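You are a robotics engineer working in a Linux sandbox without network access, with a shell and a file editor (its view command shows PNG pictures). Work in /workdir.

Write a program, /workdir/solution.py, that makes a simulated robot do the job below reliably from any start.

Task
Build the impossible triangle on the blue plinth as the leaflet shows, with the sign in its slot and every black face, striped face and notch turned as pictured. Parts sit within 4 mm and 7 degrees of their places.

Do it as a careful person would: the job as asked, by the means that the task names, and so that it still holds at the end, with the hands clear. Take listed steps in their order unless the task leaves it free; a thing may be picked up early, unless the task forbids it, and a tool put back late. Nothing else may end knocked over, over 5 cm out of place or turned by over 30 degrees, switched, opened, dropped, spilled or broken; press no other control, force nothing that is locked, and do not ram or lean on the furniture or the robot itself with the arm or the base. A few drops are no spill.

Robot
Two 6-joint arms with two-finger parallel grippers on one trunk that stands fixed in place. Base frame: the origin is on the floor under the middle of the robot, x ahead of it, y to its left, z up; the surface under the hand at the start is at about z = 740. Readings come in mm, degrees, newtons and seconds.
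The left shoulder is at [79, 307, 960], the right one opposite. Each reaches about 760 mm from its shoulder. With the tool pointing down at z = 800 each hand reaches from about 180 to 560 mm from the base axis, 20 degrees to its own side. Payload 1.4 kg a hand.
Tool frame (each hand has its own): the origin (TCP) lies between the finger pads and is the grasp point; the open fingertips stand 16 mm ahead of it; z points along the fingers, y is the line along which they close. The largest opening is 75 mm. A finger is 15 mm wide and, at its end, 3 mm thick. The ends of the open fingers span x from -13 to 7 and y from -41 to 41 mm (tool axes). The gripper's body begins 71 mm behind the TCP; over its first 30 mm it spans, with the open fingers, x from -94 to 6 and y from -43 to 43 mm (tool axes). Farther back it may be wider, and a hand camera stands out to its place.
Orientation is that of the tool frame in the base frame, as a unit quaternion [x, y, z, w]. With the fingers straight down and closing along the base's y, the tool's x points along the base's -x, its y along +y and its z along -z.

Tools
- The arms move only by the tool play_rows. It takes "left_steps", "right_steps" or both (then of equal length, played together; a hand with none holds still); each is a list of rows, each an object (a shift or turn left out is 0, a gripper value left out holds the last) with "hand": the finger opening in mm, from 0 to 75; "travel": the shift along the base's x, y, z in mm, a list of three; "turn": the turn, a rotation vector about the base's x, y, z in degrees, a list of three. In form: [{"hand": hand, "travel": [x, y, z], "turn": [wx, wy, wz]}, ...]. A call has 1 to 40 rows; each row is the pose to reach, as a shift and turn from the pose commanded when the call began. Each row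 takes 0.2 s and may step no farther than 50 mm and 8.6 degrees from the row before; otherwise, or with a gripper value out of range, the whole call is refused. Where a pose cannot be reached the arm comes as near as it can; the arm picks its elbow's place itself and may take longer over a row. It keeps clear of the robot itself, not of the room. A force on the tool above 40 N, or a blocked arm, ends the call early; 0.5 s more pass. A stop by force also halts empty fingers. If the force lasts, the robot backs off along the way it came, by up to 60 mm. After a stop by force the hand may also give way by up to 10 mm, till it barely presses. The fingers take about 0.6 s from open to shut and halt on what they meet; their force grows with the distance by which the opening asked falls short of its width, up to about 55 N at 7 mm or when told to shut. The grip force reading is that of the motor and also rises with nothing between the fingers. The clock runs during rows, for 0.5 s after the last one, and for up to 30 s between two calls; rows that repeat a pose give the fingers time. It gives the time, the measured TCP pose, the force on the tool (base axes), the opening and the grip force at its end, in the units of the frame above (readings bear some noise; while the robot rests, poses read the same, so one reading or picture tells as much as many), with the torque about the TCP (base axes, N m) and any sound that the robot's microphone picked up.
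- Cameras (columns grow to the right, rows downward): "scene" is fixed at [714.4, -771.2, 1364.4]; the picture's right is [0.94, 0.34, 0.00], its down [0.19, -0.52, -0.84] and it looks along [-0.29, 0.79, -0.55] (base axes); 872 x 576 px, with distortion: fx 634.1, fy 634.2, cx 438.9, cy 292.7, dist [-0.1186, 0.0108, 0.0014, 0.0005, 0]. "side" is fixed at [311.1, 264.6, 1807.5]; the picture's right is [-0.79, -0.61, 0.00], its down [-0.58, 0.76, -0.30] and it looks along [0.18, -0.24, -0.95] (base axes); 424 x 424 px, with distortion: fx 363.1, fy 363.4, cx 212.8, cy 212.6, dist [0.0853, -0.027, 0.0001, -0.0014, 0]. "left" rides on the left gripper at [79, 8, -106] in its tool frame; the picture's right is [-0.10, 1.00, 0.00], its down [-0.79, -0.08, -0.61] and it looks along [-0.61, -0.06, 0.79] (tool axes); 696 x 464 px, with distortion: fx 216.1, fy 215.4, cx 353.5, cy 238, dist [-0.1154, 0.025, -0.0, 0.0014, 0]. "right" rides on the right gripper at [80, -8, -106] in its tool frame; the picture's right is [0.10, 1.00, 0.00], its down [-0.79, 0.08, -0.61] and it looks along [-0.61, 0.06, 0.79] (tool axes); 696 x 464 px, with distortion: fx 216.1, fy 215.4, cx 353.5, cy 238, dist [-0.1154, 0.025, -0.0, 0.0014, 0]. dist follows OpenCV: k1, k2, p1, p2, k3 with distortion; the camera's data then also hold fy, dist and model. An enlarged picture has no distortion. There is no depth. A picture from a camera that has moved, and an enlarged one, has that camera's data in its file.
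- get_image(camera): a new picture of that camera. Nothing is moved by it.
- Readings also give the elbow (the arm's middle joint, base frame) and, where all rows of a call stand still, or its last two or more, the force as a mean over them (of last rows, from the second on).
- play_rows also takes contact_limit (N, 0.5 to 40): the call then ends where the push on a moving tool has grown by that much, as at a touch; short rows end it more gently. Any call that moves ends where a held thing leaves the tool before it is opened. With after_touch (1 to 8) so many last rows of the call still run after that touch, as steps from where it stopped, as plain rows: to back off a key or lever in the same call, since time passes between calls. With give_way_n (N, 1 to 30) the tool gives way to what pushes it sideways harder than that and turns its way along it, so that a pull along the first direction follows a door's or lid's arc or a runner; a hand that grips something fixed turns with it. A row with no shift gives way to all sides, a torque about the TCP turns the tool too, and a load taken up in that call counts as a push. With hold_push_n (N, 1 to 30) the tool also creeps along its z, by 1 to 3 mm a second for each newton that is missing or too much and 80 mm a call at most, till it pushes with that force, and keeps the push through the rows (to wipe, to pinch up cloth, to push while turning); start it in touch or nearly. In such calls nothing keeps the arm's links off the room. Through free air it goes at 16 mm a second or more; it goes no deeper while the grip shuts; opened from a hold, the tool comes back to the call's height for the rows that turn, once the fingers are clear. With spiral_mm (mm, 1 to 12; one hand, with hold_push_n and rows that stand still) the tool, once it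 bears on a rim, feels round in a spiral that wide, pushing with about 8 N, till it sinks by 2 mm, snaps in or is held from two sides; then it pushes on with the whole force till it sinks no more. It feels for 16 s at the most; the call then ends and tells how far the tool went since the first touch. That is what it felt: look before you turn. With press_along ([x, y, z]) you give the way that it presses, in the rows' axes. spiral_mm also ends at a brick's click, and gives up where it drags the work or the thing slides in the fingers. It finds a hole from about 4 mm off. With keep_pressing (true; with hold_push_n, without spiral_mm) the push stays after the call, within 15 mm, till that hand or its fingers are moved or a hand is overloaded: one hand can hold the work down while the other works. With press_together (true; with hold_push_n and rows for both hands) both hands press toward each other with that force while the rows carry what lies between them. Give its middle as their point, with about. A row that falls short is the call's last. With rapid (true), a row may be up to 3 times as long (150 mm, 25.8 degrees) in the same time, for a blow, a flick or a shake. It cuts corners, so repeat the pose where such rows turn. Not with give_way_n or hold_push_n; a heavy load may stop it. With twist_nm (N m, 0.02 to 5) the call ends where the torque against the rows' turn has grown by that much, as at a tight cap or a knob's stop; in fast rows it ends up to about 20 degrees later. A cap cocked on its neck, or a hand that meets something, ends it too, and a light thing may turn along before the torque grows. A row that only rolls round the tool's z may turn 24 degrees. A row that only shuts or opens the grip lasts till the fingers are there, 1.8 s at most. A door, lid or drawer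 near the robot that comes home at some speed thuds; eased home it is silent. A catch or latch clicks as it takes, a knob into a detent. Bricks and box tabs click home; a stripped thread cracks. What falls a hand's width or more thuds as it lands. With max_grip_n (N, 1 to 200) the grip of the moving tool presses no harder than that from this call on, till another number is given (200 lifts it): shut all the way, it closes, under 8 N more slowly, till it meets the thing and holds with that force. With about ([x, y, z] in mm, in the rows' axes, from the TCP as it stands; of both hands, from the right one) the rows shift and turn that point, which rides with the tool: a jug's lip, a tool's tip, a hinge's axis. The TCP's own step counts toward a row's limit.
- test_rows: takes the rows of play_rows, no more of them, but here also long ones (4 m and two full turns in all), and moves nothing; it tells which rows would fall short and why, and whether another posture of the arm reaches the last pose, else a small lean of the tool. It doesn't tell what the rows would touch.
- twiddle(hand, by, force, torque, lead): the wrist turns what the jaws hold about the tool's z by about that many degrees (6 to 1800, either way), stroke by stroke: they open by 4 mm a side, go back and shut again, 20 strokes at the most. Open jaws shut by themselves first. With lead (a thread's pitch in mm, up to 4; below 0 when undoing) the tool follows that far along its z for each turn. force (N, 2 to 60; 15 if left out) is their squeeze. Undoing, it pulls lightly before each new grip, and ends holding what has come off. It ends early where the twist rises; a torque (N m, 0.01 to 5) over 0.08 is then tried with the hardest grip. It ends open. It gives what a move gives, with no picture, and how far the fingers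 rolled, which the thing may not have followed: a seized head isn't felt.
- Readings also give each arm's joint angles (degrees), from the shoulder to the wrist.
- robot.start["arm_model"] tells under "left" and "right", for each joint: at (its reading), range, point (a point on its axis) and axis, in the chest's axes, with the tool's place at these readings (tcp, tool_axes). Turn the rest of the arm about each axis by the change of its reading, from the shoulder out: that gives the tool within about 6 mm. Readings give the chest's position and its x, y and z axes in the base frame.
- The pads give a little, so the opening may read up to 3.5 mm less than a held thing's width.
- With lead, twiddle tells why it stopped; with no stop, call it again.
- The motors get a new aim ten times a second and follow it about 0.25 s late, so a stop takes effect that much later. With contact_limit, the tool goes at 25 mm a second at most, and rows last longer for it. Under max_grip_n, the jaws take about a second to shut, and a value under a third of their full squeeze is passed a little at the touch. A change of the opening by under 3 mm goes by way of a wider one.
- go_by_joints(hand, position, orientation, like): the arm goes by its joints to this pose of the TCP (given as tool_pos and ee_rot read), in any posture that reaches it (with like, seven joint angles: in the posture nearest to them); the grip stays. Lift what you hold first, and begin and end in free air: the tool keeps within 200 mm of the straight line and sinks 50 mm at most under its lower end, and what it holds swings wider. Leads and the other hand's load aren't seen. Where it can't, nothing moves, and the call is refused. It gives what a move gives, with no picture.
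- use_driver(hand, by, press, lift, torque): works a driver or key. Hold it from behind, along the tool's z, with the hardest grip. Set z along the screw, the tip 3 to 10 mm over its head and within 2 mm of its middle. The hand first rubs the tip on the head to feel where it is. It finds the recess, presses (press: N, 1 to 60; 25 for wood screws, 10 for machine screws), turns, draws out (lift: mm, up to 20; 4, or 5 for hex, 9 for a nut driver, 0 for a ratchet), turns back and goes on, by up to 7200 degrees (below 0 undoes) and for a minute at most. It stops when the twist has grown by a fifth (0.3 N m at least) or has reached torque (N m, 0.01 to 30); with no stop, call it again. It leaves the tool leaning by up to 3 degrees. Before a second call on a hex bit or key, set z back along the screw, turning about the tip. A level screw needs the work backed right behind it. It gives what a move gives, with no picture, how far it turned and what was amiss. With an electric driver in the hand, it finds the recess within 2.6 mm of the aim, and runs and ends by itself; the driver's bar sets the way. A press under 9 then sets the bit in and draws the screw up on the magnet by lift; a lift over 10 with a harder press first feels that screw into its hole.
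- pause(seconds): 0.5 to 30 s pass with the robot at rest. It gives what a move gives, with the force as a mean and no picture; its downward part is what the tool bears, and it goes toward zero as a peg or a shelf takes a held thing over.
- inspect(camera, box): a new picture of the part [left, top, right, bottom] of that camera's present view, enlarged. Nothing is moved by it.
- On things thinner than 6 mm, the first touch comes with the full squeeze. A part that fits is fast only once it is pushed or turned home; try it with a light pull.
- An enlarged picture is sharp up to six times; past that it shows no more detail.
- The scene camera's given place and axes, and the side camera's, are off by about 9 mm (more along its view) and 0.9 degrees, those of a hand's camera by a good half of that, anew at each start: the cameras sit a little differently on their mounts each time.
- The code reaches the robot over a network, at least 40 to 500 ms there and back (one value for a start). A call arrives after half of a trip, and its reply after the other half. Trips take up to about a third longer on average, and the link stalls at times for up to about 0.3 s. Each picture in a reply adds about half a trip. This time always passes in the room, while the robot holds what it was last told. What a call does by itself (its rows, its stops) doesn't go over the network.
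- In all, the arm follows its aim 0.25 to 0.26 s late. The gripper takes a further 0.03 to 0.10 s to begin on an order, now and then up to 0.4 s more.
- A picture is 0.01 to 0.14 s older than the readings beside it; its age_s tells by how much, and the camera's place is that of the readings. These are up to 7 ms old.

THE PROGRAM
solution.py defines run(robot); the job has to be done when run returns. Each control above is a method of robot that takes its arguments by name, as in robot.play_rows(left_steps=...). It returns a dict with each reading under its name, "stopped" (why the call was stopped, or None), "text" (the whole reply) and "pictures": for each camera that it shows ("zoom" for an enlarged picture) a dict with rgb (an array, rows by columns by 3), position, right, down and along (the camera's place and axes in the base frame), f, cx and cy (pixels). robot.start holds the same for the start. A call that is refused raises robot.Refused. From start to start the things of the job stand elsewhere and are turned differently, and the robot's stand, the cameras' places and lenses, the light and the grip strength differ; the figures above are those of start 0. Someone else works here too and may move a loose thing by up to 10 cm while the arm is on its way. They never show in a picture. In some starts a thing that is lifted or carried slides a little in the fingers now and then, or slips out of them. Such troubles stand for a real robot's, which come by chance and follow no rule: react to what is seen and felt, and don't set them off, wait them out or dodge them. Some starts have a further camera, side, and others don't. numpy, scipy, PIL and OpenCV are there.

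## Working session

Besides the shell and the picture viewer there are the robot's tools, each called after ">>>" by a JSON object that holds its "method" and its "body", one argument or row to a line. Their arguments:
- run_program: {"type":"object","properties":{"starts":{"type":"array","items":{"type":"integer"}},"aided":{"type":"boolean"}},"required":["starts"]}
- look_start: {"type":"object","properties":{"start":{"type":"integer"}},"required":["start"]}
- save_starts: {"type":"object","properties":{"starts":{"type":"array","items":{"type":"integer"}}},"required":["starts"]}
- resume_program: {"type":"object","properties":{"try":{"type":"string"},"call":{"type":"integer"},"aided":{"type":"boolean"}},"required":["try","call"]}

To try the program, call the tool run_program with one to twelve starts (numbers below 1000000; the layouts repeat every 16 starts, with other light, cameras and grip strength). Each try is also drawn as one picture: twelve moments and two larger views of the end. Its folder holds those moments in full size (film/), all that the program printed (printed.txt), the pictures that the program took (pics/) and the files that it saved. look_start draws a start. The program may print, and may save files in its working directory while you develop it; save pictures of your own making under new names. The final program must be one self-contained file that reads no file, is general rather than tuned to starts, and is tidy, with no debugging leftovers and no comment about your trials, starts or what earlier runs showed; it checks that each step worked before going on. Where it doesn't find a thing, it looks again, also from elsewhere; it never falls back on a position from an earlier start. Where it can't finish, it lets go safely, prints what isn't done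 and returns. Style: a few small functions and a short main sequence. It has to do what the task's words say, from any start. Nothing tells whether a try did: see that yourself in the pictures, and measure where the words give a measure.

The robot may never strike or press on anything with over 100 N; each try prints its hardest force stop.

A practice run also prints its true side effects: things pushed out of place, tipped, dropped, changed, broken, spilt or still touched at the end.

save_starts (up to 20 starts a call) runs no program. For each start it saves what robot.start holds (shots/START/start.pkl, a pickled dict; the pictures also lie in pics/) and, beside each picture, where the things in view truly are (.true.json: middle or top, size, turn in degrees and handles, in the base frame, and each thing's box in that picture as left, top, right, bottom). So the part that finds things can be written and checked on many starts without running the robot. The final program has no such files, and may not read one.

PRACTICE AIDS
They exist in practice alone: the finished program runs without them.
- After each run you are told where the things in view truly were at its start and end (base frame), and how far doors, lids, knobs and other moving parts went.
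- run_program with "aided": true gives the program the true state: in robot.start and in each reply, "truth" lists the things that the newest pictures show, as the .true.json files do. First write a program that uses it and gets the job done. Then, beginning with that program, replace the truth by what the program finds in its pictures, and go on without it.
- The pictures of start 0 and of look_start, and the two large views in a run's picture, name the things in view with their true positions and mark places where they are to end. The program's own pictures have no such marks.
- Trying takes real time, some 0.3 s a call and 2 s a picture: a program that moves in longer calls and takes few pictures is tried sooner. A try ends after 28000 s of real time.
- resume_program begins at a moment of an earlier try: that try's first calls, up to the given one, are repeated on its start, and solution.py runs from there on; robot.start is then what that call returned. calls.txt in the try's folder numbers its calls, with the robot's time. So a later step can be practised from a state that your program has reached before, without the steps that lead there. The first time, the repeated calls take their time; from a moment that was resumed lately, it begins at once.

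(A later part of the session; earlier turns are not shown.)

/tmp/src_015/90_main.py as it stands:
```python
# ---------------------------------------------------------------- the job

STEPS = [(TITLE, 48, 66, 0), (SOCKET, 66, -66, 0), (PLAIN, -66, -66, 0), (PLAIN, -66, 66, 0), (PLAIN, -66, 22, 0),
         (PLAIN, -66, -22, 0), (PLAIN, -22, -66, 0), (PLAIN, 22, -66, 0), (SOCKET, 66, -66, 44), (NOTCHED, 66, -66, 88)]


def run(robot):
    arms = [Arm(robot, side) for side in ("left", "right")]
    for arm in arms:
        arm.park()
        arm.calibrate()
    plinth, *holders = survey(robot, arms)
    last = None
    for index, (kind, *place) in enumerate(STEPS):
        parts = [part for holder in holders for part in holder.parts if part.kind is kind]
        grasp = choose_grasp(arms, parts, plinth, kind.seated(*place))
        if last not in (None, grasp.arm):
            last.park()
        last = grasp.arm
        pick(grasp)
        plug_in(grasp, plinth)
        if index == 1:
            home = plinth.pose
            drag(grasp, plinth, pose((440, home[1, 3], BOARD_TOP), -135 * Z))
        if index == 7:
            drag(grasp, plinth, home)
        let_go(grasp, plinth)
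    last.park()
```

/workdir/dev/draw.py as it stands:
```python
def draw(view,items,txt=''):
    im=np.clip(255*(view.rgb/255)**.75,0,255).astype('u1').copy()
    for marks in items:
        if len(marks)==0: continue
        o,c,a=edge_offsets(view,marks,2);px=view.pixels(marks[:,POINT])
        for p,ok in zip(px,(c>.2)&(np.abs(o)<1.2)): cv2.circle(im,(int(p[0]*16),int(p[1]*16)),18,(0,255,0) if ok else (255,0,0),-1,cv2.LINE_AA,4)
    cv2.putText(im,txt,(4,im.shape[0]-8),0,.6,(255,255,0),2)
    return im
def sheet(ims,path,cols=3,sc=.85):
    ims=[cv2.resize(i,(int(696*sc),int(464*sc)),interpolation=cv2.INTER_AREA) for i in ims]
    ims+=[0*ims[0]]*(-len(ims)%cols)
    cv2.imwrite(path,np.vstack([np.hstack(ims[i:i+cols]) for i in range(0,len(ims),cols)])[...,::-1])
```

```bash
cd /workdir && cat src/80_bench.py src/90_main.py; cat dev/hooks.py dev/build.sh dev/sep.py dev/L
```

```text
# ---------------------------------------------------------------- knowing where everything is

class Bench:
    """The arms, the cameras and the boards; and how often the present step has gone wrong."""

    def __init__(self, robot):
        self.arms = [Arm(robot, name) for name in ("left", "right")]
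        self.cameras = [Camera(robot, name) for name in ("side", "scene") if name in robot.start["pictures"]] + self.arms
        self.plinth, *self.holders = self.boards = [Board(PLINTH), Board(HOLDER), Board(HOLDER)]
        self.troubles = 0
        for holder, (x, y) in itertools.product(self.holders, HOLDER.holes):
            Part(SOME_CUBE, holder, SOME_CUBE.seated(x, y))

    def held(self):
        return [part for arm in self.arms for part in arm.parts]

    def stock(self, kind):
        return [part for holder in self.holders for part in holder.parts if part.kind is kind]

    def nearer_arm(self, board):
        return min(self.arms, key=lambda arm: norm(arm.shoulder - board.pose[:3, 3]))

    def use(self, arm):
        """Gets the other arm out of this one's way."""
        for other in self.arms:
            if other is not arm:
                other.park()
        return arm

    def stand_back(self):
        for arm in self.arms:
            if arm.width < 2:
                arm.parts.clear()
            if not arm.opening and not arm.parts:
                let_go(arm)
            arm.park()

    def locate(self, board):
        """Searches one camera's view after another for a board."""
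        taken = [other.pose[:3, 3] for other in self.boards if other is not board and other.pose is not None]
        hands = [solid for arm in self.arms for solid in arm.solids()]
        for camera in np.roll(self.cameras, -(self.troubles // 3)):
            spots = coloured_spots(camera.view(), board.pattern)
            for spot in spots if board.pose is None else sorted(spots, key=lambda spot: norm(spot - board.pose[:3, 3])):
                if all(norm(spot - other) > 110 for other in taken):
                    fit = fit_any_turn(camera.close_up(pose(spot), (270, 270, 90)), board, spot, hands)
                    found = levelled(camera.place(), inv(fit.pose) @ camera.place())
                    if fit.share > .5 and fit.found > 80 and all(norm(found[:3, 3] - other) > 100 for other in taken):
                        board.pose = found
                        return
        raise Trouble(f"no camera shows the {board.pattern.name}")

    def overlook(self, board):
        """Has the nearer hand look at a board from above; after a trouble, from a different side."""
        arm = self.use(self.nearer_arm(board))
        x, y, _ = board.pose[:3, 3] - arm.shoulder
        heading = np.degrees(np.arctan2(y, x)) + (0, 20, -20)[self.troubles % 3]
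        arm.travel(pose((*board.pose[:2, 3], TRAVEL_HEIGHT), heading * Z) @ leaning(0, 25, -40 * X))
        arm.look(board)
        return arm

    def take_stock(self, holder):
        """Sees which part stands where on a holder, and how it is turned."""
        arm = self.overlook(holder)
        view = arm.close_up(raised(holder.pose, 20), (110, 180, 50))
        for choices in 2 * HOLDER_SEATS:
            standing = [part for kind, x, y in choices for part in holder.parts_at(kind.seated(x, y))]
            holder.parts = [part for part in holder.parts if part not in standing]
            found = identify(view, holder, choices, arm.solids() + holder.solids())
            if found:
                Part(found[0], holder, found[1])

    def count_cubes(self):
        seen, needed = (collections.Counter(each.kind for each in some if each.kind is not TITLE)
                        for some in (sum((board.parts for board in self.boards), []), STEPS))
        if seen - needed or needed - seen and self.troubles < 2:
            raise Trouble("the cubes in sight are not those of the kit")

    def survey(self):
        self.stand_back()
        for arm in self.arms:
            arm.bias[PLANAR] = 0
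            if arm.mount is arm.given_mount:
                arm.calibrate()
        for board in self.boards:
            self.locate(board)
        if not self.held():
            for holder in self.holders:
                self.take_stock(holder)
            self.count_cubes()

    def free_place(self, board, wanted, room):
        """The pose nearest to the wanted one that a board can slide to, with so much room to the others."""
        own, others = board.solids(np.eye(4))[:1], [other.solids()[0] for other in self.boards if other is not board]
        way = gap(board.pose, wanted)
        ways = way + [(x, y, 0, 0, 0, 0) for x in range(-150, 151, 15) for y in range(-90, 91, 15)]
        rooms = [clearance(nudged(board.pose, ways * share), own, others) for share in np.linspace(0, 1, 6)]
        ways = np.vstack([ways[np.min(rooms, 0) >= min(room, rooms[0][0])], 0 * way])
        return nudged(board.pose, ways[norm((ways - way)[:, :3], axis=1).argmin()])
# ---------------------------------------------------------------- the job

WITHIN_REACH = np.array([440, 10, BOARD_TOP])
TRIES_A_STEP = 8


def slide(bench, board, goal):
    """Slides a board by its socket cube, unless a tower stands on that."""
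    handles = [part for part in board.parts if part.kind is SOCKET]
    if len(handles) == 1 and not within(gap(board.pose, goal), 25, 20):
        there = ratings(bench.arms, SOCKET, [goal @ handles[0].local], board.solids(goal, without=handles[0]))
        merits = picking_ratings(bench.arms, handles[0]) + there
        if merits.max() > 2 * AWKWARD:
            grasp = best_grasp(bench.arms, handles[0], merits)
            bench.use(grasp.arm)
            drag(grasp, goal)


def draw_near(bench, board, place):
    if board.home is None:
        board.home = board.pose
    slide(bench, board, bench.free_place(board, pose(place - board.pose[:3, 3]) @ board.pose, 25))


def put_back(bench, board):
    if board.home is not None:
        slide(bench, board, bench.free_place(board, board.home, 0))
        board.home = None


def arrange(bench, step):
    """Draws a board near where the step is beyond easy reach, and puts the others back."""
    kind, wanted = STEPS[step].kind, {}
    if kind is PLAIN:
        wanted[bench.plinth] = WITHIN_REACH
    for sign in bench.stock(TITLE) if kind is TITLE else []:
        if (picking_ratings(bench.arms, sign) + placing_ratings(bench, step)).max() < AWKWARD + bench.troubles:
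            way = (bench.nearer_arm(sign.owner).shoulder - sign.pose[:3, 3]) * (1, 1, 0)
            wanted[sign.owner] = sign.owner.pose[:3, 3] + way * max(0, 1 - 450 / norm(way))
    for board in bench.boards[::-1]:
        if board in wanted:
            draw_near(bench, board, wanted[board])
        elif kind is not TITLE:
            put_back(bench, board)


def add_part(bench, todo):
    """Brings the part for the next step into its seat on the plinth, and sees that it sits well."""
    plinth, board, step = bench.plinth, None, STEPS[todo[0]]
    while board is not plinth:
        parts = bench.held() or plinth.parts_at(step.seat) or bench.stock(step.kind)
        if not parts:
            raise Trouble(f"no {step.kind.name} is to be seen")
        grasp, board, seat = plan_move(bench, parts, todo)
        arm, part = bench.use(grasp.arm), grasp.part
        if not arm.parts:
            pick(grasp)
        plug_in(part, board, seat)
    arm.look(plinth)
    if not within(gap(part.local, measure(arm, part, plinth.solids(without=part))), 3, 5):
        raise Trouble(f"the {part.kind.name} does not sit well")


def build(bench, todo):
    bench.survey()
    while todo:
        if not bench.held():
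            arrange(bench, todo[0])
        add_part(bench, todo)
        todo.pop(0)
        bench.troubles = 0


def worked(action, *arguments):
    try:
        action(*arguments)
        return True
    except Trouble as trouble:
        print("Trouble:", trouble)
        return False


def run(robot):
    bench, todo = Bench(robot), list(range(len(STEPS)))
    while not worked(build, bench, todo) and bench.troubles < TRIES_A_STEP:
        bench.troubles += 1
    for part in bench.held():
        worked(plug_in, part, *part.origin) or worked(set_down, part, bench.boards)
    worked(bench.stand_back)
    print("Not done: " + ", ".join(STEPS[step].kind.name for step in todo) if todo else "The triangle is built.")
# ======== development hooks
import sys, pickle, time, traceback, os
np.set_printoptions(precision=1, suppress=True, linewidth=220, floatmode='fixed', sign=' ')
class DBG: t=0; n=0; f=None; truth=None; pics=0; robot=None; elbow={}; ids=[]
def log(*a):
    if DBG.f is None: DBG.f=open('log.txt','w')
    print('%5.0f c%-3d p%-3d'%(DBG.t,DBG.n,DBG.pics),*a,file=DBG.f,flush=True)
KN={'plain cube':PLAIN,'socket cube':SOCKET,'notched cube':NOTCHED,'title sign':TITLE}
class Spy:
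    def __init__(s,r): s.r=r;s.start=r.start;s.Refused=r.Refused
    def __getattr__(s,k):
        def f(**kw):
            r=getattr(s.r,k)(**kw);DBG.n+=1;DBG.t=r.get('time',DBG.t)
            DBG.elbow.update({a:r[a+'_joint angles'][3] for a in('left','right') if a+'_joint angles' in r})
            if 'truth' in r: DBG.truth=r['truth']
            if r.get('stopped'): log('STOPPED',r['stopped'])
            for l in r.get('text','').split('\n'):
                if any(w in l.lower() for w in('sound','thud','click','heard')): log('SOUND',l[:200])
            for name,p in (r.get('pictures') or {}).items():
                DBG.pics+=1;os.makedirs('d',exist_ok=True);q=dict(p);q['rgb']=cv2.imencode('.jpg',np.asarray(p['rgb']),[1,93])[1];pickle.dump(q,open(f'd/{DBG.pics:03d}.pic','wb'))
            return r
        return f
def _dump(view,marks,own,frame,others,f):
    os.makedirs('d',exist_ok=True)
    with open(f'd/{DBG.pics:03d}.fit','ab') as o: pickle.dump(dict(eye=view.eye,axes=view.axes,marks=placed(in_sight(view,marks,own,f.pose,others),f.pose).astype('f4'),frame=frame,pose=f.pose,found=f.found,shown=f.shown,n=len(marks),others=[(s.corners,a) for s,a in others]),o)
_best_fit=best_fit
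def best_fit(view,marks,own,frame,others,spread,pivot=None,reach=8,rounds=4):
    f=_best_fit(view,marks,own,frame,others,spread,pivot,reach,rounds)
    if rounds==1: return f
    _dump(view,marks,own,frame,others,f)
    log('    fit',len(marks),f.found,f.shown,'%.2f'%f.share,gap(frame,f.pose))
    return f
def after(owner,name,fn):
    old=owner[name] if isinstance(owner,dict) else getattr(owner,name)
    def new(*a,**k):
        r=old(*a,**k);fn(r,*a,**k);return r
    owner.__setitem__(name,new) if isinstance(owner,dict) else setattr(owner,name,new)
def _note(r,w):
    arm=w.arm;t=gap(np.eye(4),inv(w.board.pose@w.mouth)@w.part.pose)[3:];q=arm.chain.solve(np.array([arm.read,arm.aim]))[0]
    log('  ',sys._getframe(2).f_code.co_name.ljust(6),'c',np.append(*r),'tilt',np.array([t[1]*w.signs[0],-t[0]*w.signs[1],t[2]]),'dq',(q[1]-q[0])[:5],'elb %.0f'%DBG.elbow.get(arm.name,0))
after(Plugging,'look',_note)
def _way(r,w):
    d=w.mouth[:3,:3]@(w.signs*[1,1,0]);z=w.tool(0,0,0)[:3,0]
    log('  WAY',w.signs[:2],'outward %.0f'%(-d[:2]@z[:2]/norm(z[:2])))
after(Plugging,'land',_way)
after(globals(),'take_hold',lambda r,g:log('  held',g.arm.width,gap(g.arm.pose,g.part.pose@g.hold)))
after(globals(),'drag',lambda r,g,goal:log('dragged',g.part.owner.pattern.name,gap(g.part.owner.pose,goal),g.part.owner.pose[:2,3]))
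after(globals(),'steer',lambda r,a,b,goal,t:log('  steer',t,gap(a.pose,b.pose@goal),'lag',a.lag[:3]))
after(globals(),'best_grasp',lambda g,arms,part,m:log('GRASP',g.part.kind.name,g.arm.name,'merit %.1f'%m.max(),'head',90*g.choice[1],'lean',5*g.choice[2],'w',g.width))
after(globals(),'plan_move',lambda r,b,*a:r[1] is b.plinth or log('DETOUR',gap(np.eye(4),r[1].pose@r[2])))
_grip=Arm.grip
def _g(a,o):
    r=a.read;_grip(a,o)
    if o: log('  opened',gap(r,a.read))
Arm.grip=_g
after(globals(),'fit_any_turn',lambda f,v,b,spot,o:log(' any',b.pattern.name,spot,f.found,f.shown,'%.2f'%f.share,gap(np.eye(4),f.pose)))
after(Bench,'locate',lambda r,s,b:log('LOCATED',b.pattern.name,gap(np.eye(4),b.pose)[PLANAR]))
after(Bench,'take_stock',lambda r,s,b:log('STOCK',*sorted('%s(%.0f,%.0f,%.0f)'%(p.kind.name[:2],*gap(np.eye(4),p.local)[PLANAR]) for p in b.parts)))
_fine=fine_fit
def fine_fit(view,marks,own,frame,others,*a,**k):
    f=_fine(view,marks,own,frame,others,*a,**k)
    if 'identify' in(sys._getframe(1).f_code.co_name,sys._getframe(2).f_code.co_name): DBG.ids.append('%d/%d'%(f.score,f.shown));_dump(view,marks,own,frame,others,f)
    return f
def _id(r,v,b,c,o): log('  ident',*c[0][1:],*DBG.ids);DBG.ids.clear()
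after(globals(),'identify',_id)
def true_survey(s):
    if s.plinth.pose is not None: return s.stand_back()
    T=s.arms[0].robot.start['truth'];T=T if isinstance(T,list) else T['things']
    for a in s.arms: a.park();a.calibrate()
    for b,n in zip([s.plinth]+s.holders,('plinth','cube holder','sign holder')):
        t=[t for t in T if t['name']==n][0];b.pose=pose(np.add(t['centre'],12*Z),t['yaw']*Z);b.parts=[]
    for k,x,y,r in((PLAIN,35,-68,0),(PLAIN,-35,-68,90),(PLAIN,35,2,90),(SOCKET,-35,2,0),(PLAIN,35,69,0)): Part(k,s.holders[0],k.seated(x,y,0,r))
    for k,x,y,r in((PLAIN,35,-68,0),(PLAIN,-35,-68,0),(NOTCHED,35,2,0),(SOCKET,-35,2,90),(TITLE,0,69,0)): Part(k,s.holders[1],k.seated(x,y,0,r))
after(globals(),'measure',lambda r,a,p,*x,**k:log(*(('placed',) if sys._getframe(2).f_code.co_name=='add_part' else('    meas',)),gap(p.local,r)))
_print=print
def print(*a,**k):
    if 'file' not in k: log('PRINT',*a,*([f.name for f in traceback.extract_tb(a[-1].__traceback__) if f.name!='new'] if isinstance(a[-1],Exception) else []))
    _print(*a,**k)
def _cams(r,s,robot):
    k=int(robot.start['left_tool_pos'][0]*10)%3;s.cameras=s.cameras[(0,-3,-2)[k]:];log('CAMS',[c.name for c in s.cameras])
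after(Bench,'__init__',_cams)
_run=run
def run(robot):
    t=time.time()
    try: _run(Spy(robot));log('END');print('ran to end, robot time',DBG.t,'real %.0f cpu %.0f'%(time.time()-t,time.process_time()))
    except Exception as e: log(traceback.format_exc());print('EXC',repr(e)[:200],DBG.t)
#!/bin/bash
# usage: build.sh [extra files...]
cd /workdir
python3 - "$@" <<'PY'
import sys,glob
s='\n\n\n'.join(open(f).read().strip('\n') for f in sorted(glob.glob('src/*.py'))+sys.argv[1:])+'\n'
open('solution.py','w').write(s);compile(s,'solution.py','exec');exec(s,{'__name__':'x'});print(len(s.split('\n')),'lines')
PY
import sys,pickle,glob,os,re
src='\n'.join(open(f).read() for f in sorted(glob.glob('src/[1-3]0*.py')))
exec(src)
np.set_printoptions(precision=2,suppress=True,linewidth=200)
items=[]
for f in sorted(glob.glob('runs/01[79]*/log.txt')):
    if 'start45' in f or 'start46' in f: continue
    L=open(f).read().split('\n')
    for l,nx in zip(L,L[1:]):
        m=re.search(r'p(\d+) +fit (\d+) (\d+) (\d+) ([\d.]+)',l)
        if m and int(m[2])>600 and float(m[5])>.54 and len(glob.glob(f[:-7]+'d/%03d.fit'%int(m[1]))): items.append((f[:-7],int(m[1]),float(m[5])))
rng=np.random.default_rng(1);items=[i for i in items if i[2]<.66 or rng.random()<.1];print(len(items))
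R={k:([],[],[]) for k in('all','nostripe')}
for run,n,sh in items:
    o=open(f'{run}d/{n:03d}.fit','rb');f=pickle.load(o)
    if o.peek(1): continue
    p=pickle.load(open(f'{run}d/{n:03d}.pic','rb'));p['rgb']=cv2.imdecode(p['rgb'],1);C=np.eye(4);C[:3,:3]=f['axes'].T;C[:3,3]=f['eye'];v=View(p,C)
    M=placed(f['marks'].astype(float),inv(f['pose']))
    for k in R:
        m=M if k=='all' else M[norm(M[:,ACROSS],axis=1)>10]
        sp=np.repeat([12,5.],3);g=fine_fit(v,m,[],f['pose'],[],sp);R[k][0].append(g.share);R[k][2].append(norm(gap(inv(g.pose)@C@pose(120*Z),inv(f['pose'])@C@pose(120*Z))[:3]))
        for _ in range(4):
            s=rng.normal(size=6)*np.repeat([14,4],3);F=pose(v.eye+s[:3],s[3:])@pose(-v.eye)@f['pose']
            h=fine_fit(v,m,[],F,[],sp)
            if norm(gap(inv(h.pose)@C@pose(120*Z),inv(g.pose)@C@pose(120*Z))[:3])>5 and h.found>=40: R[k][1].append(h.share)
for k,(a,b,c) in R.items(): print(k,'true',np.percentile(a,[0,1,5,20,50]),'false',np.percentile(b,[50,90,99,100]),len(b),'shift',np.percentile(c,[50,90,99,100]))
#!/bin/bash
# compact log: L run [grep pattern]
grep -vE ' fit | meas ' /workdir/runs/$1/log.txt | grep -E "${2:-.}" | sed -E 's/ slip.*//; s/ +/ /g; s/\[ /[/g' | cut -c1-170
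```

```bash
cd /workdir && cat dev/show.py dev/crop.py dev/sub.py; cat src/40_kin.py; dev/L 021_start5010 | sed -n 20,75p
```

```text
import sys,pickle,glob,os
exec('\n'.join(open(f).read() for f in sorted(glob.glob('src/[1-3]0*.py'))+['dev/draw.py']))
ims=[];run=None
for a in sys.argv[1:]:
    if not a.isdigit(): run=a if os.path.isdir(a) else 'runs/'+a;continue
    p=pickle.load(open(f'{run}/d/{int(a):03d}.pic','rb'));p['rgb']=cv2.imdecode(p['rgb'],1);v=View(p,camera_pose(p));items=[];tx=f'{run[5:]} p{a}'
    if os.path.exists(f'{run}/d/{int(a):03d}.fit') and not os.environ.get('RAW'):
        o=open(f'{run}/d/{int(a):03d}.fit','rb')
        while o.peek(1):
            f=pickle.load(o);C=np.eye(4);C[:3,:3]=f['axes'].T;C[:3,3]=f['eye'];items.append(placed(f['marks'].astype(float),camera_pose(p)@inv(C)));tx+=f" {f['found']}/{f['shown']}"
    ims.append(draw(v,items,tx))
n=len(ims);sheet(ims,'view/a.png',min(n,2 if n in(2,4) else 3),1.3 if n==1 else 1 if n in(2,4) else .8)
import sys,pickle,glob,os
exec('\n'.join(open(f).read() for f in sorted(glob.glob('src/[1-3]0*.py'))+['dev/draw.py']))
ims=[]
for a in sys.argv[1:]:
    run,n,x,y,w=a.split(',');run='runs/'+run;n,x,y,w=int(n),int(x),int(y),int(w);k=600/w
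    p=pickle.load(open(f'{run}/d/{n:03d}.pic','rb'));p['rgb']=cv2.imdecode(p['rgb'],1);v=View(p,camera_pose(p))
    A=np.array([[k,0,300-k*x],[0,k,300-k*y]]);im=cv2.warpAffine((255*(p['rgb']/255)**.6).astype('u1'),A,(600,600),flags=2)
    if os.path.exists(f'{run}/d/{n:03d}.fit') and not os.environ.get('RAW'):
      o=open(f'{run}/d/{n:03d}.fit','rb')
      while o.peek(1):
        f=pickle.load(o);C=np.eye(4);C[:3,:3]=f['axes'].T;C[:3,3]=f['eye']
        for q in v.pixels(moved(camera_pose(p)@inv(C),f['marks'][:,0].astype(float)))*k+A[:,2]: cv2.circle(im,(int(q[0]*16),int(q[1]*16)),20,(0,255,0),-1,cv2.LINE_AA,4)
    ims.append(im)
ims+=[0*ims[0]]*(-len(ims)%min(3,len(ims)))
cv2.imwrite('view/a.png',np.vstack([np.hstack(ims[i:i+3]) for i in range(0,len(ims),3)])[...,::-1])
def sub(f,a,b):
    s=open(f).read();assert s.count(a)>=1,(f,a);open(f,'w').write(s.replace(a,b))
def between(f,a,b,new):
    s=open(f).read();i=s.index(a);j=s.index(b,i+1) if b else len(s);open(f,'w').write(s[:i]+new+s[j:])
# ---------------------------------------------------------------- the arms

def leaning(heading, lean, position=(0, 0, 0)):
    """The tool pointing down, then leaned towards a heading; the fingers close across the heading."""
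    heading, lean = np.broadcast_arrays(heading, lean)
    return pose(position, heading[..., None] * Z) @ pose(turn=(180 - lean)[..., None] * Y)


class Chain:
    """An arm's six joints."""
    USED = [0, 1, 3, 4, 5, 6]
    MARGIN = 3
    EASY = np.array([0., 45, 65, 40, 90, 0])

    def __init__(self, start, side):
        model = start["arm_model"][side]
        axes, origin = np.array(start["chest axes"]), np.array(start["chest position"])
        self.at, self.range, points, directions = (np.array(model[key], float)[self.USED]
                                                   for key in ("at", "range", "point", "axis"))
        self.range += (self.MARGIN, -self.MARGIN)
        self.points, self.axes = points @ axes + origin, directions @ axes
        self.tool = pose(model["tcp"] @ axes + origin,
                         Rotation.from_matrix((model["tool_axes"] @ axes).T).as_rotvec(degrees=True))
        upper, fore = np.diff(self.points[1:4], axis=0)
        self.length = norm(upper) + norm(fore)
        self.straight = self.at[2] - np.degrees(np.arccos(upper @ fore / norm(upper) / norm(fore)))

    def forward(self, angles):
        """The tool's poses, and how they change with each joint, for a stack of joint angles."""
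        frame, lines = np.tile(np.eye(4), (len(angles), 1, 1)), []
        for point, axis, change in zip(self.points, self.axes, (angles - self.at).T):
            lines.append((frame[:, :3, :3] @ point + frame[:, :3, 3], frame[:, :3, :3] @ axis))
            frame = frame @ pose(point, np.outer(change, axis)) @ pose(-point)
        tool = frame @ self.tool
        return tool, np.stack([np.hstack([np.radians(np.cross(axis, tool[:, :3, 3] - point)), axis])
                               for point, axis in lines], -1)

    def solve(self, goals):
        """Joint angles that come nearest to a stack of tool poses, and by how much they miss."""
        angles, weight = np.tile(self.EASY, (len(goals), 1)), np.array([1, 1, 1, 3., 3, 3])
        for _ in range(18):
            tool, rates = self.forward(angles)
            miss, rates = gap(tool, goals) * weight, rates * weight[:, None]
            for _ in range(3):
                back = rates.transpose(0, 2, 1)
                step = np.linalg.solve(back @ rates + .02 * np.eye(6), back @ miss[..., None])[..., 0]
                rates = rates * (self.bent(angles + np.sign(step)) != angles)[:, None]
            angles = self.bent(angles + step / np.maximum(1, np.abs(step).max(1, keepdims=True) / 30))
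        return angles, norm(miss, axis=1)

    def bent(self, angles):
        """The nearest joint angles that are in range and don't stretch the elbow out."""
        return np.clip(angles, np.where(np.arange(6) == 2, self.straight + 14, self.range[:, 0]), self.range[:, 1])

    def spare(self, goals):
        """How much reach (mm) and joint travel (degrees) is left at each pose; below 0 if none."""
        angles, miss = self.solve(goals)
        stretch = self.length * (1 - np.cos(np.radians(angles[:, 2] - self.straight) / 2))
        travel = np.minimum(angles - self.range[:, 0], self.range[:, 1] - angles).min(1)
        return np.where(miss < 1, np.minimum(stretch, travel), -miss)


 40 c17 p12 ident -35 -68 17/97 84/128 -3/117 64/148 -15/81 27/115 -30/86 38/106
 40 c17 p12 ident 35 -68 42/64 -6/112 22/84 -26/132 -4/60 -30/104 3/57 -41/91
 40 c17 p12 ident -35 2 54/128 7/89 72/148 23/109 7/115 -17/77 27/107 -25/77
 40 c17 p12 ident 35 2 18/86 74/128 -2/106 54/148 -16/76 25/115 -14/74 31/107
 40 c17 p12 ident 35 69 77/127 30/80 -38/38 -38/38
 40 c17 p12 ident -35 -68 17/97 84/128 -3/117 64/148 -15/81 27/115 -30/86 38/106
 40 c17 p12 ident 35 -68 42/64 -6/112 22/84 -26/132 -4/60 -30/104 3/57 -41/91
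 40 c17 p12 ident -35 2 56/128 -1/89 72/148 13/109 3/115 -25/77 23/107 -27/77
 40 c17 p12 ident 35 2 18/86 72/128 -2/106 52/148 -16/76 25/115 -14/74 31/107
 40 c17 p12 STOCK pl(-35,-68,90) pl(35,-68,0) pl(35,2,90) pl(35,69,0) so(-35,2,0)
 40 c17 p12 GRASP sign right merit -16.0 head 180 lean 45 w 6.0
 61 c22 p14 steer 5 [-0.3 -4.1 0.2 -0.1 0.2 -0.3] lag [-0.6 0.4 -2.7]
 65 c25 p16 steer 2.5 [-0.9 0.4 -0.0 0.2 -0.1 0.0] lag [-0.5 0.7 -2.8]
 68 c27 p17 held 5.0 [-0.8 -0.1 -0.2 0.0 -0.0 0.0]
 86 c35 p21 steer 6 [0.2 1.3 5.1 0.1 -0.6 0.1] lag [1.9 0.7 4.0]
 94 c40 p24 steer 2.5 [-0.1 -0.4 0.7 -0.1 0.1 0.2] lag [0.4 0.7 0.0]
 97 c41 p24 WAY [-1 -1] outward 1
 97 c43 p26 slide c [-17.0 -1.0 -3.4] tilt [5.6 9.8 0.3] dq [0.2 0.8 0.2 1.2 0.2] elb 98
 101 c46 p28 slide c [-3.5 -1.0 -4.3] tilt [5.3 9.2 -0.2] dq [0.7 0.8 0.2 -0.0 -0.9] elb 93
 108 c49 p30 press c [3.3 -0.5 -3.8] tilt [-0.2 -0.5 -0.5] dq [0.0 1.7 0.9 0.6 -0.0] elb 94
 120 c54 p32 steer 6 [-0.7 -0.9 -0.6 0.0 -0.2 -0.1] lag [0.8 0.6 2.6]
 128 c59 p35 steer 2.5 [-1.4 -1.7 0.2 0.0 0.2 -0.5] lag [-0.3 0.1 -0.9]
 131 c60 p35 WAY [1 -1] outward -1
 131 c62 p37 slide c [-13.9 -0.8 -1.9] tilt [4.8 9.5 -0.1] dq [-0.1 0.7 0.6 1.6 -0.0] elb 108
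 135 c65 p39 slide c [-3.4 3.0 -2.3] tilt [5.6 9.3 0.2] dq [0.0 0.8 1.6 5.1 -0.3] elb 111
 144 c68 p40 steer 6 [3.2 -3.2 -0.2 -0.9 -0.4 -0.1] lag [1.2 -0.5 0.0]
 149 c71 p42 steer 2.5 [-0.6 -1.4 -1.9 -0.4 0.1 -0.1] lag [0.9 -1.2 -1.7]
 153 c72 p42 WAY [-1 1] outward 1
 153 c74 p44 slide c [-15.3 0.8 -2.6] tilt [4.8 10.2 -0.0] dq [0.1 0.7 0.5 1.1 0.8] elb 95
 156 c77 p46 slide c [-10.2 1.4 -4.3] tilt [5.9 10.5 -1.4] dq [0.2 1.3 -0.7 -1.6 0.9] elb 91
 160 c80 p48 slide c [-6.0 1.4 -5.0] tilt [6.0 10.3 -1.3] dq [0.1 1.1 -0.4 -2.1 0.3] elb 90
 164 c83 p50 slide c [-4.4 1.5 -5.1] tilt [5.5 10.1 -1.2] dq [0.1 0.6 0.1 -2.4 0.2] elb 89
 171 c86 p52 press c [6.0 0.4 -6.7] tilt [-0.9 1.9 -0.8] dq [0.1 1.3 1.5 0.9 1.4] elb 100
 182 c91 p54 steer 6 [-1.4 1.5 4.8 0.1 -0.2 0.0] lag [1.1 0.9 4.8]
 198 c100 p59 steer 2.5 [-3.2 -1.3 -0.1 -0.6 0.5 -0.1] lag [-3.5 -2.7 -5.5]
 201 c101 p59 WAY [1 1] outward -1
 201 c103 p61 slide c [-18.6 -0.8 6.2] tilt [5.3 9.8 1.5] dq [-0.0 1.3 1.0 2.6 1.6] elb 100
 205 c106 p63 slide c [-13.3 0.8 5.1] tilt [7.2 8.8 1.1] dq [-1.0 1.3 2.0 5.7 3.7] elb 104
 208 c109 p65 slide c [-8.2 1.8 2.9] tilt [6.4 9.1 0.8] dq [-0.9 1.5 2.0 6.0 3.0] elb 104
 212 c112 p67 slide c [-7.0 1.6 2.9] tilt [6.2 9.4 0.4] dq [-0.9 1.7 1.9 6.4 3.0] elb 105
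 217 c113 p67 PRINT Trouble: the sign does not go in worked build add_part plug_in
 223 c116 p69 any plinth [534 -8 764] 310 318 0.97 [531.8 -18.6 758.6 0.4 0.7 -133.8]
 223 c116 p69 LOCATED plinth [530.7 -26.6 -133.8]
 223 c118 p71 any holder [550 -272 764] 221 290 0.76 [537.1 -293.9 756.2 0.6 0.7 -115.5]
 223 c118 p71 LOCATED holder [535.9 -303.4 -115.5]
 223 c120 p73 any holder [438 280 764] 367 410 0.90 [423.6 256.9 763.6 0.9 0.3 -54.2]
 223 c120 p73 LOCATED holder [422.3 245.8 -54.2]
 223 c120 p73 GRASP sign right merit -9.8 head 180 lean 45 w 6.0
 246 c127 p77 steer 6 [0.0 -0.5 4.5 0.1 -0.2 -0.3] lag [0.5 -0.0 2.6]
 262 c136 p82 steer 2.5 [-1.9 -1.3 -1.4 -0.2 0.3 -0.0] lag [-3.5 -3.0 -3.9]
 265 c137 p82 WAY [-1 -1] outward 1
 265 c139 p84 slide c [-11.3 -2.7 8.7] tilt [3.8 9.6 -0.1] dq [-0.0 1.6 1.1 1.9 0.7] elb 109
 269 c142 p86 slide c [-1.0 0.1 3.2] tilt [4.5 9.3 -0.0] dq [0.7 2.1 0.6 2.0 -0.9] elb 106
 272 c145 p88 slide c [-0.4 -0.0 2.2] tilt [4.7 9.1 -0.3] dq [0.5 1.8 1.2 2.2 -0.3] elb 105
 276 c148 p90 slide c [0.0 -0.1 1.8] tilt [4.7 9.2 -0.5] dq [0.4 1.8 1.1 2.4 -0.5] elb 105
 291 c154 p92 steer 6 [1.1 1.3 6.1 0.1 -1.0 -0.0] lag [1.9 0.1 2.5]
```

```bash
cd /workdir && for r in runs/01[79]* runs/021*; do echo -n "$r: "; grep 'GRASP sign' $r/log.txt | head -1 | sed -E 's/.*GRASP sign//' | tr '\n' ' '; awk '/GRASP sign/{f=1} /GRASP socket/{if(g)exit} f&&/WAY/{g=1;n++} END{print "ways",n}' $r/log.txt; done
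```

```text
runs/017_start16:  right merit -17.1 lean 35 w 50.0 ways 1
runs/017_start18:  right merit -16.0 lean 30 w 6.0 ways 1
runs/017_start22:  right merit -16.0 lean 15 w 50.0 ways 1
runs/017_start23:  right merit -19.4 lean 30 w 6.0 ways 1
runs/017_start25:  right merit -15.6 lean 35 w 6.0 ways 2
runs/017_start28:  right merit -15.7 lean 35 w 6.0 ways 1
runs/019_start33:  right merit -17.4 head 180 lean 20 w 6.0 ways 1
runs/019_start35:  right merit -15.7 head 180 lean 40 w 6.0 ways 2
runs/019_start36:  right merit -27.3 head 90 lean 35 w 50.0 ways 1
runs/019_start37:  right merit -16.2 head 0 lean 30 w 6.0 ways 1
runs/019_start38:  right merit -20.4 head 90 lean 25 w 50.0 ways 1
runs/019_start39:  right merit -19.2 head 0 lean 25 w 6.0 ways 1
runs/019_start40:  right merit -15.0 head 180 lean 35 w 6.0 ways 1
runs/019_start42:  right merit -16.4 head 180 lean 50 w 6.0 ways 1
runs/019_start43:  right merit -15.6 head 0 lean 40 w 6.0 ways 1
runs/019_start45:  right merit -20.7 head 0 lean 50 w 6.0 ways 
runs/019_start46:  right merit -16.4 head 180 lean 35 w 6.0 ways 1
runs/019_start47:  right merit -22.6 head 90 lean 35 w 50.0 ways 1
runs/021_start1005:  right merit -16.3 head 0 lean 45 w 6.0 ways 1
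runs/021_start1008:  right merit -16.1 head 0 lean 40 w 6.0 ways 1
runs/021_start1012:  right merit -29.7 head 180 lean 35 w 6.0 ways 1
runs/021_start1014:  right merit -16.9 head 0 lean 25 w 6.0 ways 1
runs/021_start2005:  right merit -16.5 head 0 lean 30 w 6.0 ways 1
runs/021_start2007:  right merit -22.9 head 180 lean 35 w 6.0 ways 2
runs/021_start2009:  right merit -15.6 head 0 lean 45 w 6.0 ways 1
runs/021_start3003:  right merit -15.8 head 0 lean 45 w 6.0 ways 1
runs/021_start3004:  right merit -15.6 head 0 lean 40 w 6.0 ways 1
runs/021_start4014:  right merit -16.8 head 180 lean 35 w 6.0 ways 1
runs/021_start4015:  right merit -17.8 head 0 lean 35 w 6.0 ways 1
runs/021_start5010:  right merit -16.0 head 180 lean 45 w 6.0 ways 28
```

```bash
cd /workdir && python3 dev/show.py 021_start5010 26 28 30 021_start1005 26 021_start2007 26 021_start3003 26
```

```text
(no output)
```

View /workdir/view/a.png

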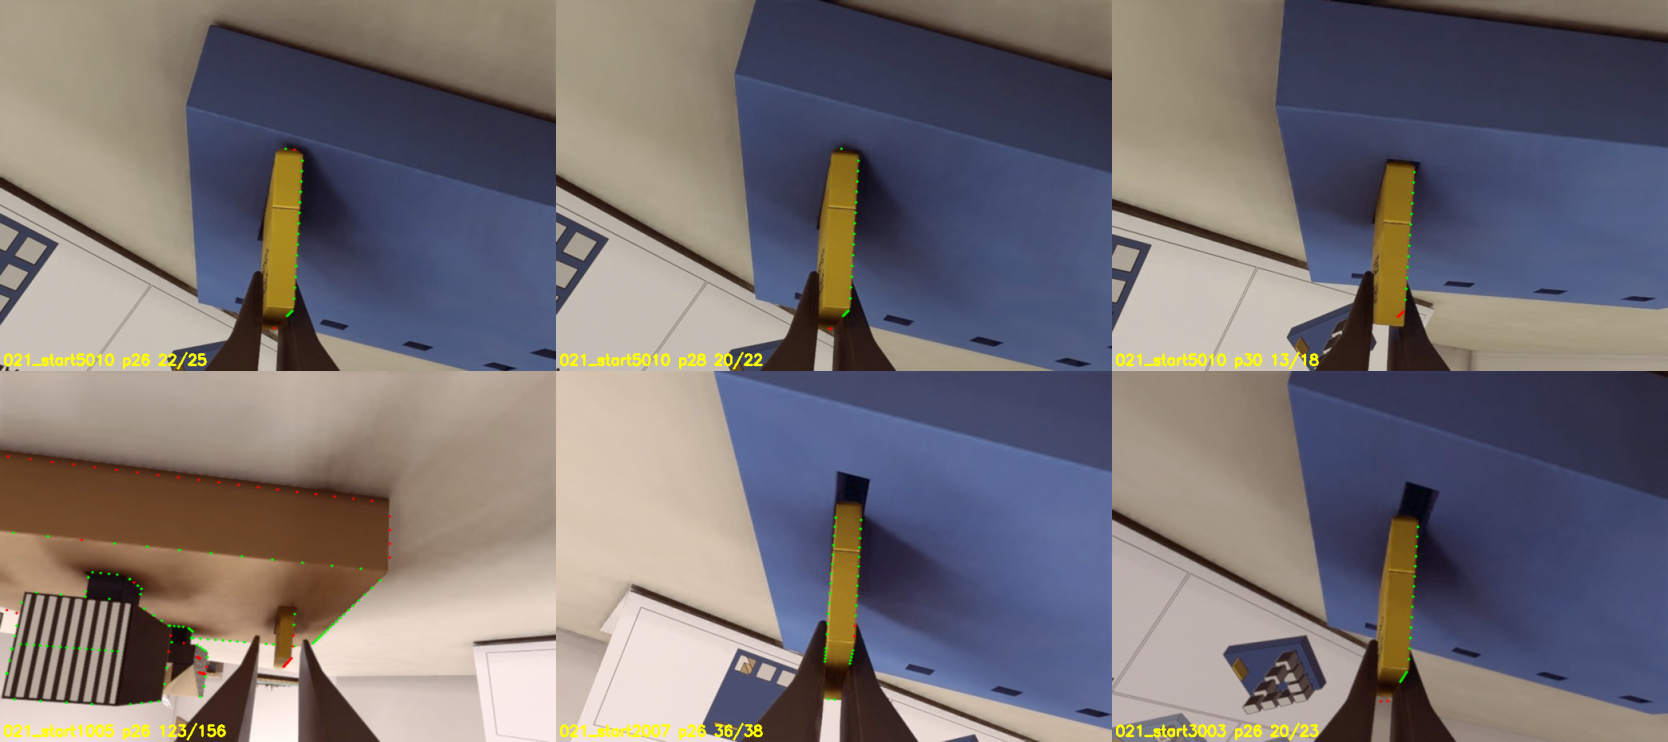

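```bash
cd /workdir && for r in runs/019* runs/021*; do echo "$r: $(grep 'GRASP sign' $r/log.txt | head -1 | sed -E 's/.*merit [-0-9.]+//')"; awk '/GRASP sign/{f=1} /GRASP socket/{if(g)exit} f&&/WAY/{g=1} f&&/(slide|press) +c/{print}' $r/log.txt | head -7 | sed -E 's/ +/ /g; s/\[ /[/g; s/ dq.*//; s/^ ?[0-9]+ c[0-9]+//; s/ tilt.*//' | tr '\n' ' '; echo; done | cut -c1-260
```

```text
runs/019_start33:  head 180 lean 20 w 6.0
 p24 slide c [-16.1 -0.7 -0.7]  p26 slide c [-12.2 -0.3 -1.6]  p28 slide c [-6.8 -0.4 -1.4]  p30 slide c [-2.0 -0.5 -1.2]  p32 press c [-0.0 0.4 -10.6] 
runs/019_start35:  head 180 lean 40 w 6.0
 p34 slide c [-20.3 0.4 -3.5]  p36 slide c [-3.0 0.4 -5.1]  p38 press c [0.3 -0.0 -1.0]  p47 slide c [-10.3 0.6 -3.2]  p49 slide c [-1.6 0.7 -6.5]  p51 press c [-2.1 -0.1 -13.6] 
runs/019_start36:  head 90 lean 35 w 50.0
 p26 slide c [-14.6 -1.8 -2.9]  p28 slide c [-7.0 -1.5 -3.9]  p30 slide c [-2.4 -1.4 -4.0]  p32 press c [-0.1 -1.3 -13.1] 
runs/019_start37:  head 0 lean 30 w 6.0
 p25 slide c [-15.0 -1.8 -0.6]  p27 slide c [-2.6 0.2 -4.9]  p29 press c [-0.7 -0.3 -14.3] 
runs/019_start38:  head 90 lean 25 w 50.0
 p26 slide c [-13.6 -1.5 -2.7]  p28 slide c [-5.2 -1.6 -4.1]  p30 slide c [0.4 -1.5 -3.9]  p32 press c [-0.1 -1.7 -12.3] 
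runs/019_start39:  head 0 lean 25 w 6.0
 p27 slide c [-13.1 -1.8 0.4]  p29 slide c [-4.0 0.3 -5.4]  p31 press c [-0.9 0.4 -13.4] 
runs/019_start40:  head 180 lean 35 w 6.0
 p24 slide c [-16.6 -0.6 -3.1]  p26 slide c [-1.8 -0.3 -3.7]  p28 press c [0.6 -0.3 -13.7] 
runs/019_start42:  head 180 lean 50 w 6.0
 p27 slide c [-16.4 -0.8 -2.1]  p29 slide c [-3.2 -0.5 -3.2]  p31 press c [-2.5 -0.4 -12.5] 
runs/019_start43:  head 0 lean 40 w 6.0
 p28 slide c [-12.9 0.3 -3.1]  p30 slide c [-4.8 0.0 -4.4]  p32 slide c [-2.2 0.0 -4.4]  p34 press c [-0.1 -0.4 -13.2] 
runs/019_start45:  head 0 lean 50 w 6.0

runs/019_start46:  head 180 lean 35 w 6.0
 p26 slide c [-16.3 -2.7 0.7]  p28 slide c [-3.4 0.1 -4.9]  p30 press c [-0.2 -0.3 -13.4] 
runs/019_start47:  head 90 lean 35 w 50.0
 p26 slide c [-10.1 -1.6 -2.5]  p28 slide c [0.5 -1.5 -4.9]  p30 press c [0.3 -1.3 -13.9] 
runs/021_start1005:  head 0 lean 45 w 6.0
 p35 slide c [-13.8 0.6 -2.9]  p37 slide c [0.1 0.9 -5.3]  p39 press c [-1.3 -0.2 -13.3] 
runs/021_start1008:  head 0 lean 40 w 6.0
 p32 slide c [-15.1 -2.6 -1.0]  p34 slide c [-1.2 0.7 -5.8]  p36 press c [-2.2 -0.1 -13.7] 
runs/021_start1012:  head 180 lean 35 w 6.0
 p33 slide c [-12.7 0.7 -3.4]  p35 slide c [-2.1 0.7 -7.0]  p37 press c [-2.6 -0.0 -14.1] 
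runs/021_start1014:  head 0 lean 25 w 6.0
 p35 slide c [-16.0 -2.5 -0.5]  p37 slide c [-5.9 0.2 -3.1]  p39 slide c [-0.6 0.2 -3.6]  p41 press c [-1.1 -0.2 -12.2] 
runs/021_start2005:  head 0 lean 30 w 6.0
 p26 slide c [-14.0 -0.1 -2.2]  p28 slide c [-4.6 0.2 -3.3]  p30 press c [-0.5 -0.2 -13.1] 
runs/021_start2007:  head 180 lean 35 w 6.0
 p26 slide c [-13.0 -0.1 -2.9]  p28 slide c [-3.8 0.1 -4.7]  p30 press c [-8.5 -0.3 -1.7]  p35 slide c [-12.3 -0.2 -3.0]  p37 slide c [-2.3 0.2 -4.7]  p39 press c [-0.6 0.5 -13.5] 
runs/021_start2009:  head 0 lean 45 w 6.0
 p24 slide c [-14.9 -1.6 -1.0]  p26 slide c [-3.6 0.6 -4.1]  p28 press c [-1.8 -0.2 -13.9] 
runs/021_start3003:  head 0 lean 45 w 6.0
 p26 slide c [-14.2 -1.8 -0.4]  p28 slide c [-5.6 0.1 -2.8]  p30 slide c [-3.7 0.2 -2.8]  p32 press c [-0.7 -0.3 -12.1] 
runs/021_start3004:  head 0 lean 40 w 6.0
 p27 slide c [-17.1 0.1 -0.2]  p29 slide c [-3.4 0.3 -3.4]  p31 press c [-0.5 -0.2 -13.2] 
runs/021_start4014:  head 180 lean 35 w 6.0
 p27 slide c [-17.6 -2.1 0.1]  p29 slide c [-3.0 0.3 -5.0]  p31 press c [-1.0 -0.4 -13.8] 
runs/021_start4015:  head 0 lean 35 w 6.0
 p32 slide c [-11.2 -0.0 -3.1]  p34 slide c [-0.2 0.0 -5.0]  p36 press c [-0.4 -0.4 -14.1] 
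runs/021_start5010:  head 180 lean 45 w 6.0
 p26 slide c [-17.0 -1.0 -3.4]  p28 slide c [-3.5 -1.0 -4.3]  p30 press c [3.3 -0.5 -3.8]  p37 slide c [-13.9 -0.8 -1.9]  p39 slide c [-3.4 3.0 -2.3]  p44 slide c [-15.3 0.8 -2.6]  p46 slide c [-10.2 1.4 -4.3] 
```

```bash
cd /workdir && RAW=1 python3 dev/crop.py 021_start5010,28,355,300,300 021_start5010,30,355,300,300 021_start2007,26,355,280,300 021_start3003,26,355,280,300 019_start33,26,355,260,300 021_start1014,26,355,260,300
```

```text
(no output)
```

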